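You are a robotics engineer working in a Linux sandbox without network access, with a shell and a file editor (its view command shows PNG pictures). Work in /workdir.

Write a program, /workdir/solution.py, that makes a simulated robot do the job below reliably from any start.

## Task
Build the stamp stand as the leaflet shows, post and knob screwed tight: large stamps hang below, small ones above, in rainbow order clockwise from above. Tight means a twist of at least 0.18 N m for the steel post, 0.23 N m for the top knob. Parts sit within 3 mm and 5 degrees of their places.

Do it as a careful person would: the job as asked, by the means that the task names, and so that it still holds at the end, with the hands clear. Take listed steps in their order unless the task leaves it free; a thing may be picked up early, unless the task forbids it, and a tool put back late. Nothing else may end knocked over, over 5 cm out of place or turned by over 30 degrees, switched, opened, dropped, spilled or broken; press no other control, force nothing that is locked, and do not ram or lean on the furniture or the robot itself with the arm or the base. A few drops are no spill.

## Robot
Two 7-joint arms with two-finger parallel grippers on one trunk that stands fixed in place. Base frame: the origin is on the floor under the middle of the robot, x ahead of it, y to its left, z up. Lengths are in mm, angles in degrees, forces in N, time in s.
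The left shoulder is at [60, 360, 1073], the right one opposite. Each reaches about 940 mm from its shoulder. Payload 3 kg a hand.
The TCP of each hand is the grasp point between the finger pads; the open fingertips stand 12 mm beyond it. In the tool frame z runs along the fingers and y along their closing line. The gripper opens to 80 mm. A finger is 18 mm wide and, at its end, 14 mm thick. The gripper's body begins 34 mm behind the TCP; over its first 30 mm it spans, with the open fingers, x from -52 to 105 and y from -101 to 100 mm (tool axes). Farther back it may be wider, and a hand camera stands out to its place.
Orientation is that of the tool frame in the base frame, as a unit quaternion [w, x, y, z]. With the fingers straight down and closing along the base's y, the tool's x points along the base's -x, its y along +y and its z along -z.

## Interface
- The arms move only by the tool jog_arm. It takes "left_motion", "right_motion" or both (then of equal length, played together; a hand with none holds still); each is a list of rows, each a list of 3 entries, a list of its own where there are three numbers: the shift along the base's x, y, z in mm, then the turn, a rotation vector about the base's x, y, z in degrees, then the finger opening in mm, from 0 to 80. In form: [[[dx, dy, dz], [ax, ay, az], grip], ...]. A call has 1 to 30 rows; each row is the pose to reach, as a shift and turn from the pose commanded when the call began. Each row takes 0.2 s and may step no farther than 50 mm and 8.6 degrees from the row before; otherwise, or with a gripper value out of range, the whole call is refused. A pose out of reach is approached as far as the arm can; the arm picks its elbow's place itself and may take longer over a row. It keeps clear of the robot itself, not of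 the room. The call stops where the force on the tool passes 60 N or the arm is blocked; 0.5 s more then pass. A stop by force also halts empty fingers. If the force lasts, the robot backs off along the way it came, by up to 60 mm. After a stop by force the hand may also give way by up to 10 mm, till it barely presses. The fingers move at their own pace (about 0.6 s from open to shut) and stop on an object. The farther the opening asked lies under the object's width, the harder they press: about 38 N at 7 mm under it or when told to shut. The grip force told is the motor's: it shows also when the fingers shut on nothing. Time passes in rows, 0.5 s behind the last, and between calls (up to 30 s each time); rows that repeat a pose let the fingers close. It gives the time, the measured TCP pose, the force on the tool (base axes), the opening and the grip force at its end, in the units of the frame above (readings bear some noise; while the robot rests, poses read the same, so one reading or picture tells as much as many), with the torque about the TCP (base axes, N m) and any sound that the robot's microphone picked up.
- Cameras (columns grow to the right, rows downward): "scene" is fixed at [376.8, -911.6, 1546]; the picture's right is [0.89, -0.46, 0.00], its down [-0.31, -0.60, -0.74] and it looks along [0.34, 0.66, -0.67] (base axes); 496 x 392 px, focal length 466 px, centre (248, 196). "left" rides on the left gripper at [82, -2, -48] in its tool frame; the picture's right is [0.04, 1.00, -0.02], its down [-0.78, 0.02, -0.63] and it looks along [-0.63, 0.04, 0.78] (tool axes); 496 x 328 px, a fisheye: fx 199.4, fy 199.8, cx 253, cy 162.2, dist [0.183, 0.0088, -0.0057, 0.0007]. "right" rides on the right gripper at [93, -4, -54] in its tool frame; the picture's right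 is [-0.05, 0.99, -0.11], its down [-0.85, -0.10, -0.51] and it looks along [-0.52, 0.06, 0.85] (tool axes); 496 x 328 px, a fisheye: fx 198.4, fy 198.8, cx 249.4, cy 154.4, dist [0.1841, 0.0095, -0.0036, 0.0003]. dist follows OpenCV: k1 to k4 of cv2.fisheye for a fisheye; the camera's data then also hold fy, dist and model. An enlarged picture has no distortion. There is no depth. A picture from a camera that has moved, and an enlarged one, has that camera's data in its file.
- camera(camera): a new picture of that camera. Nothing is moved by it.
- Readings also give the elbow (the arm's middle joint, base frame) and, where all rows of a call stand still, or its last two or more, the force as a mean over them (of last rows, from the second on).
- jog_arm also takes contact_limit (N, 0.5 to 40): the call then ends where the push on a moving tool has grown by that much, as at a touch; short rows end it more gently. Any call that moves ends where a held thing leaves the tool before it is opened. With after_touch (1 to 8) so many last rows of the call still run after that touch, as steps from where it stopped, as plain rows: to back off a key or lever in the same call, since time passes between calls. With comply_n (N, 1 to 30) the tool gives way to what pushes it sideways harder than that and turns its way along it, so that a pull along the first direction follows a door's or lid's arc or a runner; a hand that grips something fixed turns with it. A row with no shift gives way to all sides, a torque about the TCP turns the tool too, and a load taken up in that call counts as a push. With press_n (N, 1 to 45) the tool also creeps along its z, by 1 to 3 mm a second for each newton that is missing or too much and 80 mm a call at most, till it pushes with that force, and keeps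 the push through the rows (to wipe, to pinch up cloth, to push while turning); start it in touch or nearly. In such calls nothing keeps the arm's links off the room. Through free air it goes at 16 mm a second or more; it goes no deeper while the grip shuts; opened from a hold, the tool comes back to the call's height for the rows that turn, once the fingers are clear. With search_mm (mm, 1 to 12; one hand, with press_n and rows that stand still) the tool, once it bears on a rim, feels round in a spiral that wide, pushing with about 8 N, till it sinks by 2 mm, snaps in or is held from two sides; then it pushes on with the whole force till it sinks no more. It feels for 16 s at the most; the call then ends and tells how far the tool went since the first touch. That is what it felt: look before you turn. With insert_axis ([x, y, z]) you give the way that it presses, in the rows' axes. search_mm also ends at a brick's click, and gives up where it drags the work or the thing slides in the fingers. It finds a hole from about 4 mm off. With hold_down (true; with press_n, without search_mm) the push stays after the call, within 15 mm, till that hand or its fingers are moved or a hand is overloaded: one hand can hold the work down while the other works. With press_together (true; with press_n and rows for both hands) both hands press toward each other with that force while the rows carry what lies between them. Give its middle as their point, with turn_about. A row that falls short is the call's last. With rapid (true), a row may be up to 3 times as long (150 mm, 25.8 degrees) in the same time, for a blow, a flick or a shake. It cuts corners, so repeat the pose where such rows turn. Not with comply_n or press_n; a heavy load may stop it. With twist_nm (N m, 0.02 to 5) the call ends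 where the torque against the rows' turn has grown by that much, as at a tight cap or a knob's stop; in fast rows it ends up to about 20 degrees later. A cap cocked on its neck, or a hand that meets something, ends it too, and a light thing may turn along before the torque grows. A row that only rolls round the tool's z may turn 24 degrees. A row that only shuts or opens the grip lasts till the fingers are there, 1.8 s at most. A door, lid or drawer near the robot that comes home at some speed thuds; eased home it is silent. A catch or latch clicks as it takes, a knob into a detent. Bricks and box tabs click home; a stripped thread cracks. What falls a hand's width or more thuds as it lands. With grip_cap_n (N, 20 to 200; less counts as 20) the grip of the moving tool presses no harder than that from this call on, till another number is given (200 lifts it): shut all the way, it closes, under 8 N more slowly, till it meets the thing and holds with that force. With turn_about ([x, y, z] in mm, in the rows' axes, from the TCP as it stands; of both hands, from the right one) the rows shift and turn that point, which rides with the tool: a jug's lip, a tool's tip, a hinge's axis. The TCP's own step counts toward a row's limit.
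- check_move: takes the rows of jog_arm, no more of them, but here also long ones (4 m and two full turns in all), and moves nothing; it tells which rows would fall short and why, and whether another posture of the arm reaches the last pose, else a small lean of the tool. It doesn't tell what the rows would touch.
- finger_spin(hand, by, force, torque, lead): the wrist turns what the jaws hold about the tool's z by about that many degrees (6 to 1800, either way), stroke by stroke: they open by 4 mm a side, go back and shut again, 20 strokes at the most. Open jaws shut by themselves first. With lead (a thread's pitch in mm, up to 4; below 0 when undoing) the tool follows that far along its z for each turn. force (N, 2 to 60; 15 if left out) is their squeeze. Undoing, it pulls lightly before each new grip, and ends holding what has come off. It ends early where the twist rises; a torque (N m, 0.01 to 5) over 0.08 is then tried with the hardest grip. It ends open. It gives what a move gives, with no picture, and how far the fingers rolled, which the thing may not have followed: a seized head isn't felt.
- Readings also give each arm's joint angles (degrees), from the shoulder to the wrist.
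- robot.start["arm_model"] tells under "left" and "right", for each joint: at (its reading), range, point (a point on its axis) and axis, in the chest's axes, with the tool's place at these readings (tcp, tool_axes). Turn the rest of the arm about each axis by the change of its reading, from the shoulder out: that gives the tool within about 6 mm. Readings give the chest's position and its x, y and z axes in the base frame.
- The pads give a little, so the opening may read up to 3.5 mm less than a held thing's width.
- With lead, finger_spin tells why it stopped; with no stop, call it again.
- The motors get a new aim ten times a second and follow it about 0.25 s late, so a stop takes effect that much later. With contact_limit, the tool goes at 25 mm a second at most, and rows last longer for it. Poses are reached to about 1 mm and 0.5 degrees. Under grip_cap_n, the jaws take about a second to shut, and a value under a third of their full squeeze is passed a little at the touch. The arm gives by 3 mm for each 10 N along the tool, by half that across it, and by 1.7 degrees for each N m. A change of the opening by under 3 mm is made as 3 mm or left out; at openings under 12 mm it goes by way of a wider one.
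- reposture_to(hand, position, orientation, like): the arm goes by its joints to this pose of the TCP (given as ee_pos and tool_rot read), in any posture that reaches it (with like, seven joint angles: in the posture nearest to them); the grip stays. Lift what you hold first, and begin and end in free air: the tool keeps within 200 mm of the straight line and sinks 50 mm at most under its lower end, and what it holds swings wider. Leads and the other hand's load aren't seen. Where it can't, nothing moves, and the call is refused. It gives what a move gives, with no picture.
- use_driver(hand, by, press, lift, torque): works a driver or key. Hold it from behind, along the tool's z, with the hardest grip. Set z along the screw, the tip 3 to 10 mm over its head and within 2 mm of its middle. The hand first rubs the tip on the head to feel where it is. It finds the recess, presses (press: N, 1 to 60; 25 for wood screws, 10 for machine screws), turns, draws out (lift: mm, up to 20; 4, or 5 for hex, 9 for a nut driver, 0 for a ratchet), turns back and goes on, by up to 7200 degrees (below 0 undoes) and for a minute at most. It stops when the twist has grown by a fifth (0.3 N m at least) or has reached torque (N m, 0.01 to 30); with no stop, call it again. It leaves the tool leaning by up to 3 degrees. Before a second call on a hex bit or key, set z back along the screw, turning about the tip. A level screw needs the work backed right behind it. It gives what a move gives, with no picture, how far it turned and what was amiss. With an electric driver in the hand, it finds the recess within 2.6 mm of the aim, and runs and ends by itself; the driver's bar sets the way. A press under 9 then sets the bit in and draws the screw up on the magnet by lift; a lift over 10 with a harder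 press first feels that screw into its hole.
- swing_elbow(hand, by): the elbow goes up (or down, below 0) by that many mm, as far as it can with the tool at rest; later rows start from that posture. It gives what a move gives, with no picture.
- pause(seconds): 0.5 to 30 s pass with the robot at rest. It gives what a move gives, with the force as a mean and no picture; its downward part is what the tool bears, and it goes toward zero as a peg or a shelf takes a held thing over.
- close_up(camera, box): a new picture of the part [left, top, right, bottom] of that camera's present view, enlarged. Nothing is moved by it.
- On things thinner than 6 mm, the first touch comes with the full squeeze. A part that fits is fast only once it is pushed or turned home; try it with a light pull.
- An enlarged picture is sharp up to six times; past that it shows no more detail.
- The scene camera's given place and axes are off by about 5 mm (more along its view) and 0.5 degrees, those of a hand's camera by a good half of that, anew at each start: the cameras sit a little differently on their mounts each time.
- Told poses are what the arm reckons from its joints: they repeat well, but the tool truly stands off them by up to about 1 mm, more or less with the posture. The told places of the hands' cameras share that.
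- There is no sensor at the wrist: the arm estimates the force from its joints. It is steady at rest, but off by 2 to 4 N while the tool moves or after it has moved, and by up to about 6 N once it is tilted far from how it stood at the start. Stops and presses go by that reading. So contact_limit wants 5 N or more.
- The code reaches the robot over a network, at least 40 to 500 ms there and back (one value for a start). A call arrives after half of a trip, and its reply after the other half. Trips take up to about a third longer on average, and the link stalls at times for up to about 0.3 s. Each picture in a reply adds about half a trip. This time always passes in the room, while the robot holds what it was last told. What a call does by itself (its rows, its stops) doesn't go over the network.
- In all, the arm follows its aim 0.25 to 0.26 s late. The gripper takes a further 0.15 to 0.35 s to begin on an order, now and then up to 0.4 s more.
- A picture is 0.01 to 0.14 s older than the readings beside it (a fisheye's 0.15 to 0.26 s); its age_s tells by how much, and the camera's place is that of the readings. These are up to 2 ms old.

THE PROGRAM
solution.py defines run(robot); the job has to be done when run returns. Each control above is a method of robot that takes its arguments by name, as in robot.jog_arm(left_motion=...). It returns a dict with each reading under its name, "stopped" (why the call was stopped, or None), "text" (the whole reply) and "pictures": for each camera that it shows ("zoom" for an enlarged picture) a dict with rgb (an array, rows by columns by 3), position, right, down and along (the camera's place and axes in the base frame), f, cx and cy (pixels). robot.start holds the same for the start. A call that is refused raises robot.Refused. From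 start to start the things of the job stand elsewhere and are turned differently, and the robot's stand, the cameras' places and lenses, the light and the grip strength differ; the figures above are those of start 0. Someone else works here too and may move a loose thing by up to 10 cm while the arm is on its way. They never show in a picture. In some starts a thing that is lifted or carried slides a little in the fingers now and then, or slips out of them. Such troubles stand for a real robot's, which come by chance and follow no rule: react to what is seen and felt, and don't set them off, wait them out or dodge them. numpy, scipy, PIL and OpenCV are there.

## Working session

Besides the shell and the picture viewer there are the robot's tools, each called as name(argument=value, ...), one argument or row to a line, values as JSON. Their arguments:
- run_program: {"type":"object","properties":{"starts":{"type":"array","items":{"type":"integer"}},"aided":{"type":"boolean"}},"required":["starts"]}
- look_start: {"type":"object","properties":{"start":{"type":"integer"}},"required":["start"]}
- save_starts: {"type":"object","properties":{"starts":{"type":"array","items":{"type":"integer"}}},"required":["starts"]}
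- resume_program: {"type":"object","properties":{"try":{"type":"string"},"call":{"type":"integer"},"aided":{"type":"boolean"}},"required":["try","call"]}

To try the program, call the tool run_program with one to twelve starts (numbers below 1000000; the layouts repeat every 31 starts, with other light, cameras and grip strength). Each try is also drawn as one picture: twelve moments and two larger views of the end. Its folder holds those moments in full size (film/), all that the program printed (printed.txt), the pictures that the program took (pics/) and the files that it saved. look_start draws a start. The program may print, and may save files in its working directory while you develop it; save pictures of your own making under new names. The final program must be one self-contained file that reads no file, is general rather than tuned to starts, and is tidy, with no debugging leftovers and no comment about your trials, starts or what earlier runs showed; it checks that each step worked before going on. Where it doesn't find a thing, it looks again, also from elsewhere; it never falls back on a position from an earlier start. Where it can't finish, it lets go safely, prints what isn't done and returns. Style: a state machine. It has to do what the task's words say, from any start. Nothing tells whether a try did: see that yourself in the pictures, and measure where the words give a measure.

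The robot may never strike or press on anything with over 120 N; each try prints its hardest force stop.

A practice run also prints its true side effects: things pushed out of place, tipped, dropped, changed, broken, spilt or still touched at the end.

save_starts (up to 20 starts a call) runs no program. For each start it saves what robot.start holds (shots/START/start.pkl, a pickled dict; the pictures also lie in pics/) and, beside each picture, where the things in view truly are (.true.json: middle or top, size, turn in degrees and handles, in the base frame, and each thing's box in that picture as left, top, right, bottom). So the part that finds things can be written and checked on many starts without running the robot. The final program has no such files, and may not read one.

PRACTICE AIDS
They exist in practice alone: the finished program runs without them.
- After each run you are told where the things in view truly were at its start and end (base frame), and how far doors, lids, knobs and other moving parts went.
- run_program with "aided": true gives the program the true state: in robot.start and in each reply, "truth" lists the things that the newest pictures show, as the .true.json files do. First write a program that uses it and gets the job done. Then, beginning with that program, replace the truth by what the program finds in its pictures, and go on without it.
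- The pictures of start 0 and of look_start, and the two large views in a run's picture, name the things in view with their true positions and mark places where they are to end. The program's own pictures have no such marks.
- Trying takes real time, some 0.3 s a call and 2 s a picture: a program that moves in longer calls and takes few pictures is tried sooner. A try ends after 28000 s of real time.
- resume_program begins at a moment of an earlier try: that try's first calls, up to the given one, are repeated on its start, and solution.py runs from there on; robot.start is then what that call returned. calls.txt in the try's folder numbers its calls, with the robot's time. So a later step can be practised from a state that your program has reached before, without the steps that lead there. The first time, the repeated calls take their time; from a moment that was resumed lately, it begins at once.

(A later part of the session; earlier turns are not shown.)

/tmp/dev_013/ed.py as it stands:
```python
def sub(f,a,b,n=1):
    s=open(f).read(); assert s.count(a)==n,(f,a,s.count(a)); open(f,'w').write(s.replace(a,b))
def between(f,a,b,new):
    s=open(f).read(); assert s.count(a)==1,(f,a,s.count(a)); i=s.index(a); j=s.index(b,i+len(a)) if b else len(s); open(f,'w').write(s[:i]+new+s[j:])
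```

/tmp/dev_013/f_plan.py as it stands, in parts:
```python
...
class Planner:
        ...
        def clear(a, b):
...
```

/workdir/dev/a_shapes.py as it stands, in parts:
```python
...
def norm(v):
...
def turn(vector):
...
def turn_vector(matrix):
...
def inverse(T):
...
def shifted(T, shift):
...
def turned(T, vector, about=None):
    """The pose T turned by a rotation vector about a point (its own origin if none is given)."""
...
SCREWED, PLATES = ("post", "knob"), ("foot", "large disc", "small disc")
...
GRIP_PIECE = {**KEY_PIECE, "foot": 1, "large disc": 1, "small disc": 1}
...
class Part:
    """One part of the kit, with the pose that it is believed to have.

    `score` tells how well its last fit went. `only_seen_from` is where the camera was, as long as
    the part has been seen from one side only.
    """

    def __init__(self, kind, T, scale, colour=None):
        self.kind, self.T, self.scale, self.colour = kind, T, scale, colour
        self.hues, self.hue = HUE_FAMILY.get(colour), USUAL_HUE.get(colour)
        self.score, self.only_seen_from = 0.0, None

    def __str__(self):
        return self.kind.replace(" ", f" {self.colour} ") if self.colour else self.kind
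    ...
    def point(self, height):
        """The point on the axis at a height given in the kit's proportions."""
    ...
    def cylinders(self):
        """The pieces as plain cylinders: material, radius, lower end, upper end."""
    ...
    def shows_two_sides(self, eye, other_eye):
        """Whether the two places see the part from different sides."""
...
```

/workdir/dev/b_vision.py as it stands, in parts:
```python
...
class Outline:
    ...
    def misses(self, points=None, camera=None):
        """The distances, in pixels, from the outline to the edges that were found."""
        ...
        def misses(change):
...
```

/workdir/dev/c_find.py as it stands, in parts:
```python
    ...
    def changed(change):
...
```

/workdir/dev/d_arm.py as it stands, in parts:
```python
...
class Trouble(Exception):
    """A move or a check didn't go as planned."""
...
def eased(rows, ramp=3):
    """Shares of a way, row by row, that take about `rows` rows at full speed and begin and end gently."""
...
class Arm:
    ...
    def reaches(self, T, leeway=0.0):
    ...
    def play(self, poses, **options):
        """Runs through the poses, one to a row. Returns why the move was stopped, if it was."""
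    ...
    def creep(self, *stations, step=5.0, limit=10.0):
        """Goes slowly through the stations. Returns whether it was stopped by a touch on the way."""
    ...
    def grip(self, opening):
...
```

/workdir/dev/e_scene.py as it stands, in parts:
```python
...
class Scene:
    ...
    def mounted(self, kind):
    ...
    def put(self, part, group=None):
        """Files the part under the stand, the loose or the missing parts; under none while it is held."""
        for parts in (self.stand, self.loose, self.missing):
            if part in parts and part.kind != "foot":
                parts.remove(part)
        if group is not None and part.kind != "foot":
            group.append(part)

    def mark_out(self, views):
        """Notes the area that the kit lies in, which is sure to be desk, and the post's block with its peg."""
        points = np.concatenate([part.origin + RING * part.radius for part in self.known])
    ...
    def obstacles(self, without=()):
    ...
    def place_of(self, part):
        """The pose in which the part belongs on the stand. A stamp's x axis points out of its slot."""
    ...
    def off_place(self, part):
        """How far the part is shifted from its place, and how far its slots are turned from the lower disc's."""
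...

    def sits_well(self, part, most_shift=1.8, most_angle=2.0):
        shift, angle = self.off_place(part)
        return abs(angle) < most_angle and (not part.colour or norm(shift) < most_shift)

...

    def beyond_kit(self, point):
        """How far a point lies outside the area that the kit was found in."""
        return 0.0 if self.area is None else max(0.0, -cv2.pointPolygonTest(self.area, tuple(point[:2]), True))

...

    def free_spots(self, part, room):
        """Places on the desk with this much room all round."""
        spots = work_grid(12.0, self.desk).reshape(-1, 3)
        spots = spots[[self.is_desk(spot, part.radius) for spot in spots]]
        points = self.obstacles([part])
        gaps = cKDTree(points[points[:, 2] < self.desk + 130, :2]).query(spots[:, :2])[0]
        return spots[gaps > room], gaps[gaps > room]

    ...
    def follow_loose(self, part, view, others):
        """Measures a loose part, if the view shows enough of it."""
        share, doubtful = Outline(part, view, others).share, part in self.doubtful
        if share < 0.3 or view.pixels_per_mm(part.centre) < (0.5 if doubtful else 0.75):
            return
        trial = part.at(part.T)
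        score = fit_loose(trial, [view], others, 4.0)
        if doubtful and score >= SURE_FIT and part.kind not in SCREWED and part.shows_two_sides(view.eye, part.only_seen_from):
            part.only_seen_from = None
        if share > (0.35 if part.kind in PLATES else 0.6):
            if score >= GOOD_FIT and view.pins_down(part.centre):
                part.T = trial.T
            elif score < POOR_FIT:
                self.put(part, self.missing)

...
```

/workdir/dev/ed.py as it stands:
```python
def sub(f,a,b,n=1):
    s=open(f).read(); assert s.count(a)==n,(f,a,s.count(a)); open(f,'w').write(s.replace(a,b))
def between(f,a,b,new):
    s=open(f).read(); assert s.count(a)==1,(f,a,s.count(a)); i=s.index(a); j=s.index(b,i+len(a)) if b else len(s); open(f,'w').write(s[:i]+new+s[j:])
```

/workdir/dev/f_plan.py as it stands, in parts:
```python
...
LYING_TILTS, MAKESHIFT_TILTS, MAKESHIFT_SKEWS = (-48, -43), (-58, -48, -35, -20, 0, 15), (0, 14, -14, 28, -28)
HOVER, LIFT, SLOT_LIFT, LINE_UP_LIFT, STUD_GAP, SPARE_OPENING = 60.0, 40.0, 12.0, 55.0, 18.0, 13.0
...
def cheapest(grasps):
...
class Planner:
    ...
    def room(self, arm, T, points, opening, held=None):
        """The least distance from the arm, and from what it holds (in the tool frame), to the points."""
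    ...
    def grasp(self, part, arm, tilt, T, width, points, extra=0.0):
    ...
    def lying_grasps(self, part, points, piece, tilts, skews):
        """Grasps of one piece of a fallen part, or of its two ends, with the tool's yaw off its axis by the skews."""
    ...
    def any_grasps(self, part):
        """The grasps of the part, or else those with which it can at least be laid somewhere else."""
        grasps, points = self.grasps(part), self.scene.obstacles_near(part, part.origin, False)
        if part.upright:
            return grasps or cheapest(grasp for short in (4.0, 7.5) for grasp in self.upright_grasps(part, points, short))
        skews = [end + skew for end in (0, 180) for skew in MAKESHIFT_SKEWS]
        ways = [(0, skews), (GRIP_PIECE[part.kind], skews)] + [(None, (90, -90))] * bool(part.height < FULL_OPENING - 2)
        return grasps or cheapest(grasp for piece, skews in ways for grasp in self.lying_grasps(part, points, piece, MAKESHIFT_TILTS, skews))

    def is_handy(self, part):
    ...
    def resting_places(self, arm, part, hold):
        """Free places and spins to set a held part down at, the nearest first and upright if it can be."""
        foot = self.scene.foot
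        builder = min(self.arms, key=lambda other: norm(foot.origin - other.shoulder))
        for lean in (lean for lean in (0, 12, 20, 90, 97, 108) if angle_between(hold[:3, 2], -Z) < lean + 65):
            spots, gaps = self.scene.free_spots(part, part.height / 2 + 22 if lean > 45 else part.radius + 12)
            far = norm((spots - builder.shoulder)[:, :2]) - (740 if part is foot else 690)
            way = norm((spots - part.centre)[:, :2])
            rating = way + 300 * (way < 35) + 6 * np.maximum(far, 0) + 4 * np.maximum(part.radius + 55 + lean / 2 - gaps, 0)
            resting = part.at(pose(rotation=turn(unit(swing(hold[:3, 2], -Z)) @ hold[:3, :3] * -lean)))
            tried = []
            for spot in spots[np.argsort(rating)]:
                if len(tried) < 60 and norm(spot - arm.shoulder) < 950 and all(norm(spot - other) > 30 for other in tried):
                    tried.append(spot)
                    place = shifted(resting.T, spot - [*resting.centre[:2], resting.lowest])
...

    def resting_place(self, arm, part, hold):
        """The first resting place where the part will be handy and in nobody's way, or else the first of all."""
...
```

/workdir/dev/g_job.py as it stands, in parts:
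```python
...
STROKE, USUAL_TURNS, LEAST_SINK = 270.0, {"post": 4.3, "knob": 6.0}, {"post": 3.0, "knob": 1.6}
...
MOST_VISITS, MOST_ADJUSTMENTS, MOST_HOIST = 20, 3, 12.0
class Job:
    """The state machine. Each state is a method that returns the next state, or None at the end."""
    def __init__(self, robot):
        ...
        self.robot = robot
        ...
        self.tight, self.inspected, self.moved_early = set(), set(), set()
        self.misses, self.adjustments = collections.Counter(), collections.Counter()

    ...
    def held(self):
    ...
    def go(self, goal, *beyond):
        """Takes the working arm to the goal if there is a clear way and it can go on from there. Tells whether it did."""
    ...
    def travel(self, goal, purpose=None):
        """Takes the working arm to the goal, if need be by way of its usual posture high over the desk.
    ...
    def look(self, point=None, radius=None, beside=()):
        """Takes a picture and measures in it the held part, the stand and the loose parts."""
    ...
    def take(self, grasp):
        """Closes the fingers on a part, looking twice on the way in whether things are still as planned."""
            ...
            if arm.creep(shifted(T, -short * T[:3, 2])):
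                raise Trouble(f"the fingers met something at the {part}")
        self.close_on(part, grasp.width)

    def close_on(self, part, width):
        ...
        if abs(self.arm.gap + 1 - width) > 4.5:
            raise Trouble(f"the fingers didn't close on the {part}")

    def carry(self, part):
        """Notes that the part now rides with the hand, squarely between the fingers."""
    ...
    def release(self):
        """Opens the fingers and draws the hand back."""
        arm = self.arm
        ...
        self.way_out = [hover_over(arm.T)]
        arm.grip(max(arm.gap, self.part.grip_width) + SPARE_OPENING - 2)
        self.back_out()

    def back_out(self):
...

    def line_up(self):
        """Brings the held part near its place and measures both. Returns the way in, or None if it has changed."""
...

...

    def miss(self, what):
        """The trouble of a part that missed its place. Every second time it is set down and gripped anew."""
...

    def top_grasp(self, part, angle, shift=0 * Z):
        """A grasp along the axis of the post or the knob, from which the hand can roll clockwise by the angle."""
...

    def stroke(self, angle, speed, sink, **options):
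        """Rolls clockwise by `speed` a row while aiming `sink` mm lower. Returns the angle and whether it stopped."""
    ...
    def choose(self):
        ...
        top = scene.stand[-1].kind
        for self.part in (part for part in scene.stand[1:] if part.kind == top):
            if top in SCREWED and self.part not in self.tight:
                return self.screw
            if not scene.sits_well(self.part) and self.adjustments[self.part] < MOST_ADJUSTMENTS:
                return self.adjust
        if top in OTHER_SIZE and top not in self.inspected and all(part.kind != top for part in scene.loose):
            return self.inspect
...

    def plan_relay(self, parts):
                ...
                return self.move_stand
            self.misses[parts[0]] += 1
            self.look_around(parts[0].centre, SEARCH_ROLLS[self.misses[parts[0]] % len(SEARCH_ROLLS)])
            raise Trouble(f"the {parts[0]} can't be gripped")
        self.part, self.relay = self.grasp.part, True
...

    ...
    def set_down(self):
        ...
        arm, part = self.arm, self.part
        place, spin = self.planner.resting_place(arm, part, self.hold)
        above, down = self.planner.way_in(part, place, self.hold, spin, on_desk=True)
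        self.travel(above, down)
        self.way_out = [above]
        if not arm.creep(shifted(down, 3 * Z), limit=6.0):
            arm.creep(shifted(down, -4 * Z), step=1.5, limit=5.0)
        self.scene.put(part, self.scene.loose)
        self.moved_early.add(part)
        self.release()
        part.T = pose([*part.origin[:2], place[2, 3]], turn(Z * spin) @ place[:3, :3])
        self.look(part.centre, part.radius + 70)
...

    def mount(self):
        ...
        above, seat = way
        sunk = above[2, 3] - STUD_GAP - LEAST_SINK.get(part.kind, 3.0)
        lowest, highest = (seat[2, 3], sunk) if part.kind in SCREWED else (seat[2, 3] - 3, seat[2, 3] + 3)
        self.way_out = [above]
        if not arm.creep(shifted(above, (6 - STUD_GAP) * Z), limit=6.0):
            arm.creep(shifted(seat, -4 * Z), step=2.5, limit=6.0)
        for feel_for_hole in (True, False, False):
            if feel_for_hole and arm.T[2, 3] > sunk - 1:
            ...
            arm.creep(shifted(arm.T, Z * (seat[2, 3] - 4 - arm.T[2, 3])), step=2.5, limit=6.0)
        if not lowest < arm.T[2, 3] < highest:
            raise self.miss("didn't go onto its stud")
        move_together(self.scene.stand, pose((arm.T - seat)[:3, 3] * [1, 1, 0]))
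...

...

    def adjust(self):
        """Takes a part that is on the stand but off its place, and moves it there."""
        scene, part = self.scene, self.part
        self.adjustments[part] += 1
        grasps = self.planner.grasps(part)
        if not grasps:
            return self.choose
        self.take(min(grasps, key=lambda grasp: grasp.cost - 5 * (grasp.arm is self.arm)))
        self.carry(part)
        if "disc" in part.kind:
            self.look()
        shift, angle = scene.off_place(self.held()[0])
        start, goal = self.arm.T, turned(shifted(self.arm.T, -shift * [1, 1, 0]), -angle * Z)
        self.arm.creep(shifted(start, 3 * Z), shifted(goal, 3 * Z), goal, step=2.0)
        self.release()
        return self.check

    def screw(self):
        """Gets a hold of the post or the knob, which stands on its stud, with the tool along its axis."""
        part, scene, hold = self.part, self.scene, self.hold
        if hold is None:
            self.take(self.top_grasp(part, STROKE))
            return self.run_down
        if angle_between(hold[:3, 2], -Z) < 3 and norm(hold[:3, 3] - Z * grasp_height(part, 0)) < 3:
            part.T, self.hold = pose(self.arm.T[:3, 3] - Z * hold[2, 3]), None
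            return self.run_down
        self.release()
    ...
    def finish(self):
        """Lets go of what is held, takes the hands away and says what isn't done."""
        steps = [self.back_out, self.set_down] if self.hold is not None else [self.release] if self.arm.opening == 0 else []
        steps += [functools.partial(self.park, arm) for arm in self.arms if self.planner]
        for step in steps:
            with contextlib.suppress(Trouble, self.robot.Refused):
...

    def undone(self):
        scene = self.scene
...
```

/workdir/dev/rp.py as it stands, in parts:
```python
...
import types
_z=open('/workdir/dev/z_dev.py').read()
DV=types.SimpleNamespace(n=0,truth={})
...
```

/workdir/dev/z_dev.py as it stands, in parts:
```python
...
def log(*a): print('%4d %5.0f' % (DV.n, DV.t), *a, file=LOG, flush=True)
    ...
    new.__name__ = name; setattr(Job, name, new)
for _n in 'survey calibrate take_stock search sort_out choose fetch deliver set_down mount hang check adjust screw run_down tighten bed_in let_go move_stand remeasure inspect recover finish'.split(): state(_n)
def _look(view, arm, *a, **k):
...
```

```bash
cd /workdir/dev && cp -r /workdir/dev /workdir/dev_bak_025 && cat > /tmp/e.py <<'EOF'
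from ed import *
# A
sub('e_scene.py','''            group.append(part)

''','''            group.append(part)
        self.stand[1:] = sorted(self.stand[1:], key=step_of)

''')
sub('g_job.py','''        for self.part in (part for part in scene.stand[1:] if part.kind == top):
            if top in SCREWED and self.part not in self.tight:
                return self.screw
            if not scene.sits_well(self.part) and self.adjustments[self.part] < MOST_ADJUSTMENTS:
                return self.adjust
''','''        for self.part in (part for part in scene.stand[:0:-1] if part.kind == top or (part.kind, top) == ("small disc", "knob")):
            if self.part.kind in SCREWED and self.part not in self.tight:
                return self.screw
            if not scene.sits_well(self.part, 1.8, 3.2 if top == "knob" else 2.0) and self.adjustments[self.part, top] < MOST_ADJUSTMENTS:
                self.adjustments[self.part, top] += 1
                return self.adjust
''')
sub('e_scene.py','most_shift=1.8, most_angle=2.0','most_shift, most_angle')
between('g_job.py','    def adjust(self):','    def screw(self):','''    def adjust(self):
        """Takes a part that is on the stand but off its place, and moves it there.

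        The small disc can be turned even under the knob, which then has to be tightened anew.
        """
        scene, part = self.scene, self.part
        clamp = scene.mounted("knob") if part.kind == "small disc" else None
        grasps = [grasp for grasp in self.planner.grasps(part) if not (clamp and grasp.tilt)]
        if not grasps:
            return self.choose
        self.take(min(grasps, key=lambda grasp: grasp.cost - 5 * (grasp.arm is self.arm)))
        self.tight.discard(clamp)
        self.carry(part)
        if "disc" in part.kind and not clamp:
            self.look()
        shift, angle = scene.off_place(self.held()[0])
        start, goal = self.arm.T, turned(self.arm.T, -angle * Z)
        if clamp:
            self.arm.play([turned(start, -angle * share * Z) for share in eased(2 * abs(angle))])
        else:
            goal = shifted(goal, -shift * [1, 1, 0])
            self.arm.creep(shifted(start, 3 * Z), shifted(goal, 3 * Z), goal, step=2.0)
        self.release()
        return self.check

''')
EOF
echo
```

```text
(no output)
```

```bash
cd /workdir/dev && cat > /tmp/e.py <<'EOF'
from ed import *
# A
sub('e_scene.py','''            group.append(part)

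''','''            group.append(part)
        self.stand[1:] = sorted(self.stand[1:], key=step_of)

''')
sub('g_job.py','''        for self.part in (part for part in scene.stand[1:] if part.kind == top):
            if top in SCREWED and self.part not in self.tight:
                return self.screw
            if not scene.sits_well(self.part) and self.adjustments[self.part] < MOST_ADJUSTMENTS:
                return self.adjust
''','''        self.part = scene.stand[-1]
        if top in SCREWED and self.part not in self.tight:
            return self.screw
        kind, most_angle, correction = ("small disc", 3.2, self.realign) if top == "knob" else (top, 2.0, self.adjust)
        for self.part in (part for part in scene.stand[1:] if part.kind == kind):
            if not scene.sits_well(self.part, 1.8, most_angle) and self.corrections[correction, self.part] < MOST_CORRECTIONS:
                self.corrections[correction, self.part] += 1
                return correction
''')
sub('g_job.py','''        self.adjustments[part] += 1
''','')
sub('g_job.py','self.misses, self.adjustments','self.misses, self.corrections')
sub('g_job.py','MOST_ADJUSTMENTS','MOST_CORRECTIONS')
sub('e_scene.py','most_shift=1.8, most_angle=2.0','most_shift, most_angle')
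sub('g_job.py','''    def screw(self):''','''    def realign(self):
        """Turns back the small disc that the knob has dragged along. The knob then has to be tightened anew."""
        scene, part = self.scene, self.part
        self.take(self.top_grasp(part, 0.0))
        self.tight.discard(scene.mounted("knob"))
        angle, _ = self.stroke(scene.off_place(part)[1], 0.5, 0.0)
        part.T = turned(part.T, -angle * Z)
        self.release()
        return self.choose

    def screw(self):''')
sub('z_dev.py','check adjust screw','check adjust realign screw')
# B
sub('g_job.py','''        sunk = above[2, 3] - STUD_GAP - LEAST_SINK.get(part.kind, 3.0)
        lowest, highest = (seat[2, 3], sunk) if part.kind in SCREWED else (seat[2, 3] - 3, seat[2, 3] + 3)
        self.way_out = [above]
        if not arm.creep(shifted(above, (6 - STUD_GAP) * Z), limit=6.0):
            arm.creep(shifted(seat, -4 * Z), step=2.5, limit=6.0)
''','''        self.way_out = [above]
        if not arm.creep(shifted(above, (6 - STUD_GAP) * Z), limit=6.0):
            arm.creep(shifted(seat, -4 * Z), step=2.5, limit=6.0)
        tip = above[2, 3] - STUD_GAP
        sunk = (arm.T[2, 3] if tip < arm.T[2, 3] < tip + 4 else tip) - LEAST_SINK.get(part.kind, 3.0)
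        lowest, highest = (seat[2, 3], sunk) if part.kind in SCREWED else (seat[2, 3] - 3, seat[2, 3] + 3)
''')
sub('g_job.py','''        if not lowest < arm.T[2, 3] < highest:
''','''        if not (lowest < arm.T[2, 3] < highest or part.kind in SCREWED and self.is_caught()):
''')
sub('g_job.py','''    def top_grasp(self''','''    def is_caught(self):
        """Tries with a light pull whether the held part has caught on its thread."""
        return self.arm.creep(shifted(self.arm.T, 10 * Z), step=2.0, limit=8.0)

    def top_grasp(self''')
# C
sub('f_plan.py','''        ways = [(0, skews), (GRIP_PIECE[part.kind], skews)] + [(None, (90, -90))] * bool(part.height < FULL_OPENING - 2)
        return grasps or cheapest(grasp for piece, skews in ways for grasp in self.lying_grasps(part, points, piece, MAKESHIFT_TILTS, skews))
''','''        widest = np.argmax([radius for _, radius, _, _ in part.cylinders()])
        ways = {widest: skews, GRIP_PIECE[part.kind]: skews, None: (90, -90) if part.height < FULL_OPENING - 2 else ()}
        return grasps or cheapest(grasp for piece, skews in ways.items()
                                  for grasp in self.lying_grasps(part, points, piece, MAKESHIFT_TILTS, skews))
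''')
# D
sub('g_job.py','''                raise Trouble(f"the fingers met something at the {part}")''','''                raise self.fumble(T, f"met something at the {part}")''')
sub('g_job.py','''            raise Trouble(f"the fingers didn't close on the {part}")
''','''            raise self.fumble(self.arm.T, f"didn't close on the {part}")

    def fumble(self, T, what):
        """The trouble of a grasp that failed. Others are tried before it is chosen again."""
        self.planner.banned.append((self.arm, T))
        return Trouble(f"the fingers {what}")
''')
sub('g_job.py','''            self.misses[parts[0]] += 1
''','''            self.misses[parts[0]] += 1
            self.planner.banned.clear()
''')
# E
sub('e_scene.py','''            elif score < POOR_FIT:
                self.put''','''            elif score < POOR_FIT and (part.missed_from is None or part.shows_two_sides(view.eye, part.missed_from)):
                part.missed_from = view.eye
                self.put''')
sub('a_shapes.py','''    the part has been seen from one side only.
''','''    the part has been seen from one side only; `missed_from` is where it was when it last missed it.
''')
sub('a_shapes.py','self.score, self.only_seen_from = 0.0, None','self.score, self.only_seen_from, self.missed_from = 0.0, None, None')
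# F
between('e_scene.py','    def beyond_kit(self','    def free_spots','''    def inset(self, point):
        """How far a point lies inside the area that the kit was found in."""
        return 0.0 if self.area is None else cv2.pointPolygonTest(self.area, tuple(point[:2]), True)

    def beyond_kit(self, point):
        return max(0.0, -self.inset(point))

    def is_desk(self, spot, radius):
        return self.inset(spot) > radius - 25

''')
sub('f_plan.py','''            rating = way + 300 * (way < 35) + 6 * np.maximum(far, 0) + 4 * np.maximum(part.radius + 55 + lean / 2 - gaps, 0)
''','''            cramped = part.radius + 55 + lean / 2 - gaps
            near_edge = np.array([70 - self.scene.inset(spot) for spot in spots])
            rating = way + 300 * (way < 35) + [6, 4, 3] @ np.maximum([far, cramped, near_edge], 0)
''')
sub('f_plan.py','the nearest first and upright if it can be','the handiest first and upright if it can be')
# G
sub('g_job.py','''        """Opens the fingers and draws the hand back."""''','''        """Opens the fingers in two steps, since a light part may follow one of them at first, and draws back."""''')
sub('g_job.py','''        arm.grip(max(arm.gap, self.part.grip_width) + SPARE_OPENING - 2)
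        self.back_out()''','''        width = max(arm.gap, self.part.grip_width)
        for spare in (3.0, SPARE_OPENING - 2):
            arm.grip(width + spare)
        self.back_out()''')
# I
between('g_job.py','    def line_up(self):','    def miss(self','''    def line_up(self, spot=None):
        """Brings the held part near its place on the stand, or near a spot on the desk, and measures both.

        Returns the way in, or None if it has changed.
        """
        def way_in():
            return self.planner.way_in(self.part, spot if on_desk else self.scene.place_of(self.part), self.hold, self.spin, on_desk)

        on_desk = spot is not None
        planned = way_in()
        self.travel(planned[0], planned[-1])
        self.look()
        way = way_in()
        change = inverse(planned[0]) @ way[0]
        unchanged = norm(change[:3, 3]) < 7 and norm(turn_vector(change[:3, :3])) < 5
        return way if unchanged and (on_desk or self.scene.stand_known) else None

''')
sub('g_job.py','''        place, spin = self.planner.resting_place(arm, part, self.hold)
        above, down = self.planner.way_in(part, place, self.hold, spin, on_desk=True)
        self.travel(above, down)
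''','''        place, self.spin = self.planner.resting_place(arm, part, self.hold)
        way = self.line_up(place)
        if way is None:
            return self.set_down
        above, down = way
''')
sub('g_job.py','turn(Z * spin) @ place','turn(Z * self.spin) @ place')
# H
sub('g_job.py','''        steps = [self.back_out, self.set_down] if self.hold is not None else [self.release] if self.arm.opening == 0 else []
        steps += [functools.partial(self.park, arm) for arm in self.arms if self.planner]
''','''        steps = [self.back_out, self.set_down] * (self.hold is not None) + [self.empty_hand]
        steps += [functools.partial(self.park, arm) for arm in self.arms if self.planner]
''')
sub('g_job.py','''    def undone(self):''','''    def empty_hand(self):
        """Lowers what is still held till it rests on something, and lets go."""
        for part in self.held():
            self.arm.creep(shifted(self.arm.T, Z * (self.scene.desk - part.lowest)), limit=6.0)
        if self.arm.opening == 0:
            self.release()
            if self.part not in self.scene.known:
                self.scene.put(self.part, self.scene.loose)

    def undone(self):''')
EOF
PYTHONPATH=. python3 /tmp/e.py && ./fks 0 24 0.1 | tail -8
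cat > x6.py <<'EOF'
# dev test: tip the post and the knob out of the hand once each
_dl = Job.deliver; _done = set()
def deliver(job):
    p, arm = job.part, job.arm
    if p.kind in SCREWED and p.kind not in _done and not job.relay:
        _done.add(p.kind); log('DEVDROP', p)
        for tilt in (50, -50, 35):
            T = shifted(turned(arm.T, arm.T[:3, 1] * tilt), 12 * Z)
            if arm.reaches(T) and job.planner.room(arm, T, job.scene.obstacles(), 45) > 5 and job.go(T): break
        arm.grip(45); arm.grip(0); job.way_out = [arm.T]
        raise Trouble('dev drop')
    return _dl(job)
Job.deliver = deliver
EOF
./mk x6.py STOP_TIME=1700 STOP_STAND=12
```

```text
16 4 ok 24s DROP post, !left hand lost its hold x2, DROP Syellow, relay Syellow
17 5 ok 26s relay Sred x2, repost, DROP Lpurple, !right hand lost its hold x3, relay Sgreen x3, relay Sblue, relay Lpurple, DROP Sgreen x2
18 7 ok 32s relay knob, DROP Lorange, !right hand lost its hold x4, relay Lred x2, turn x2, DROP Lred x2, relay Sblue, DROP Sgreen, relay Sgreen
19 8 ok 25s relay knob, DROP Lpurple, !right hand lost its hold, turn x2, relay Lpurple
20 14 ok 28s DROP post, !left hand lost its hold, relay post, turn x2
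21 2 ok 39s relay Sblue, DROP Lpurple x2, !right hand lost its hold x2, turn x4, relay Lpurple x2, !left hand lost its hold, DROP Sorange
22 12 ok 25s DROP Sred, !right hand lost its hold, relay Sred, turn
ok: 23 of 24
```

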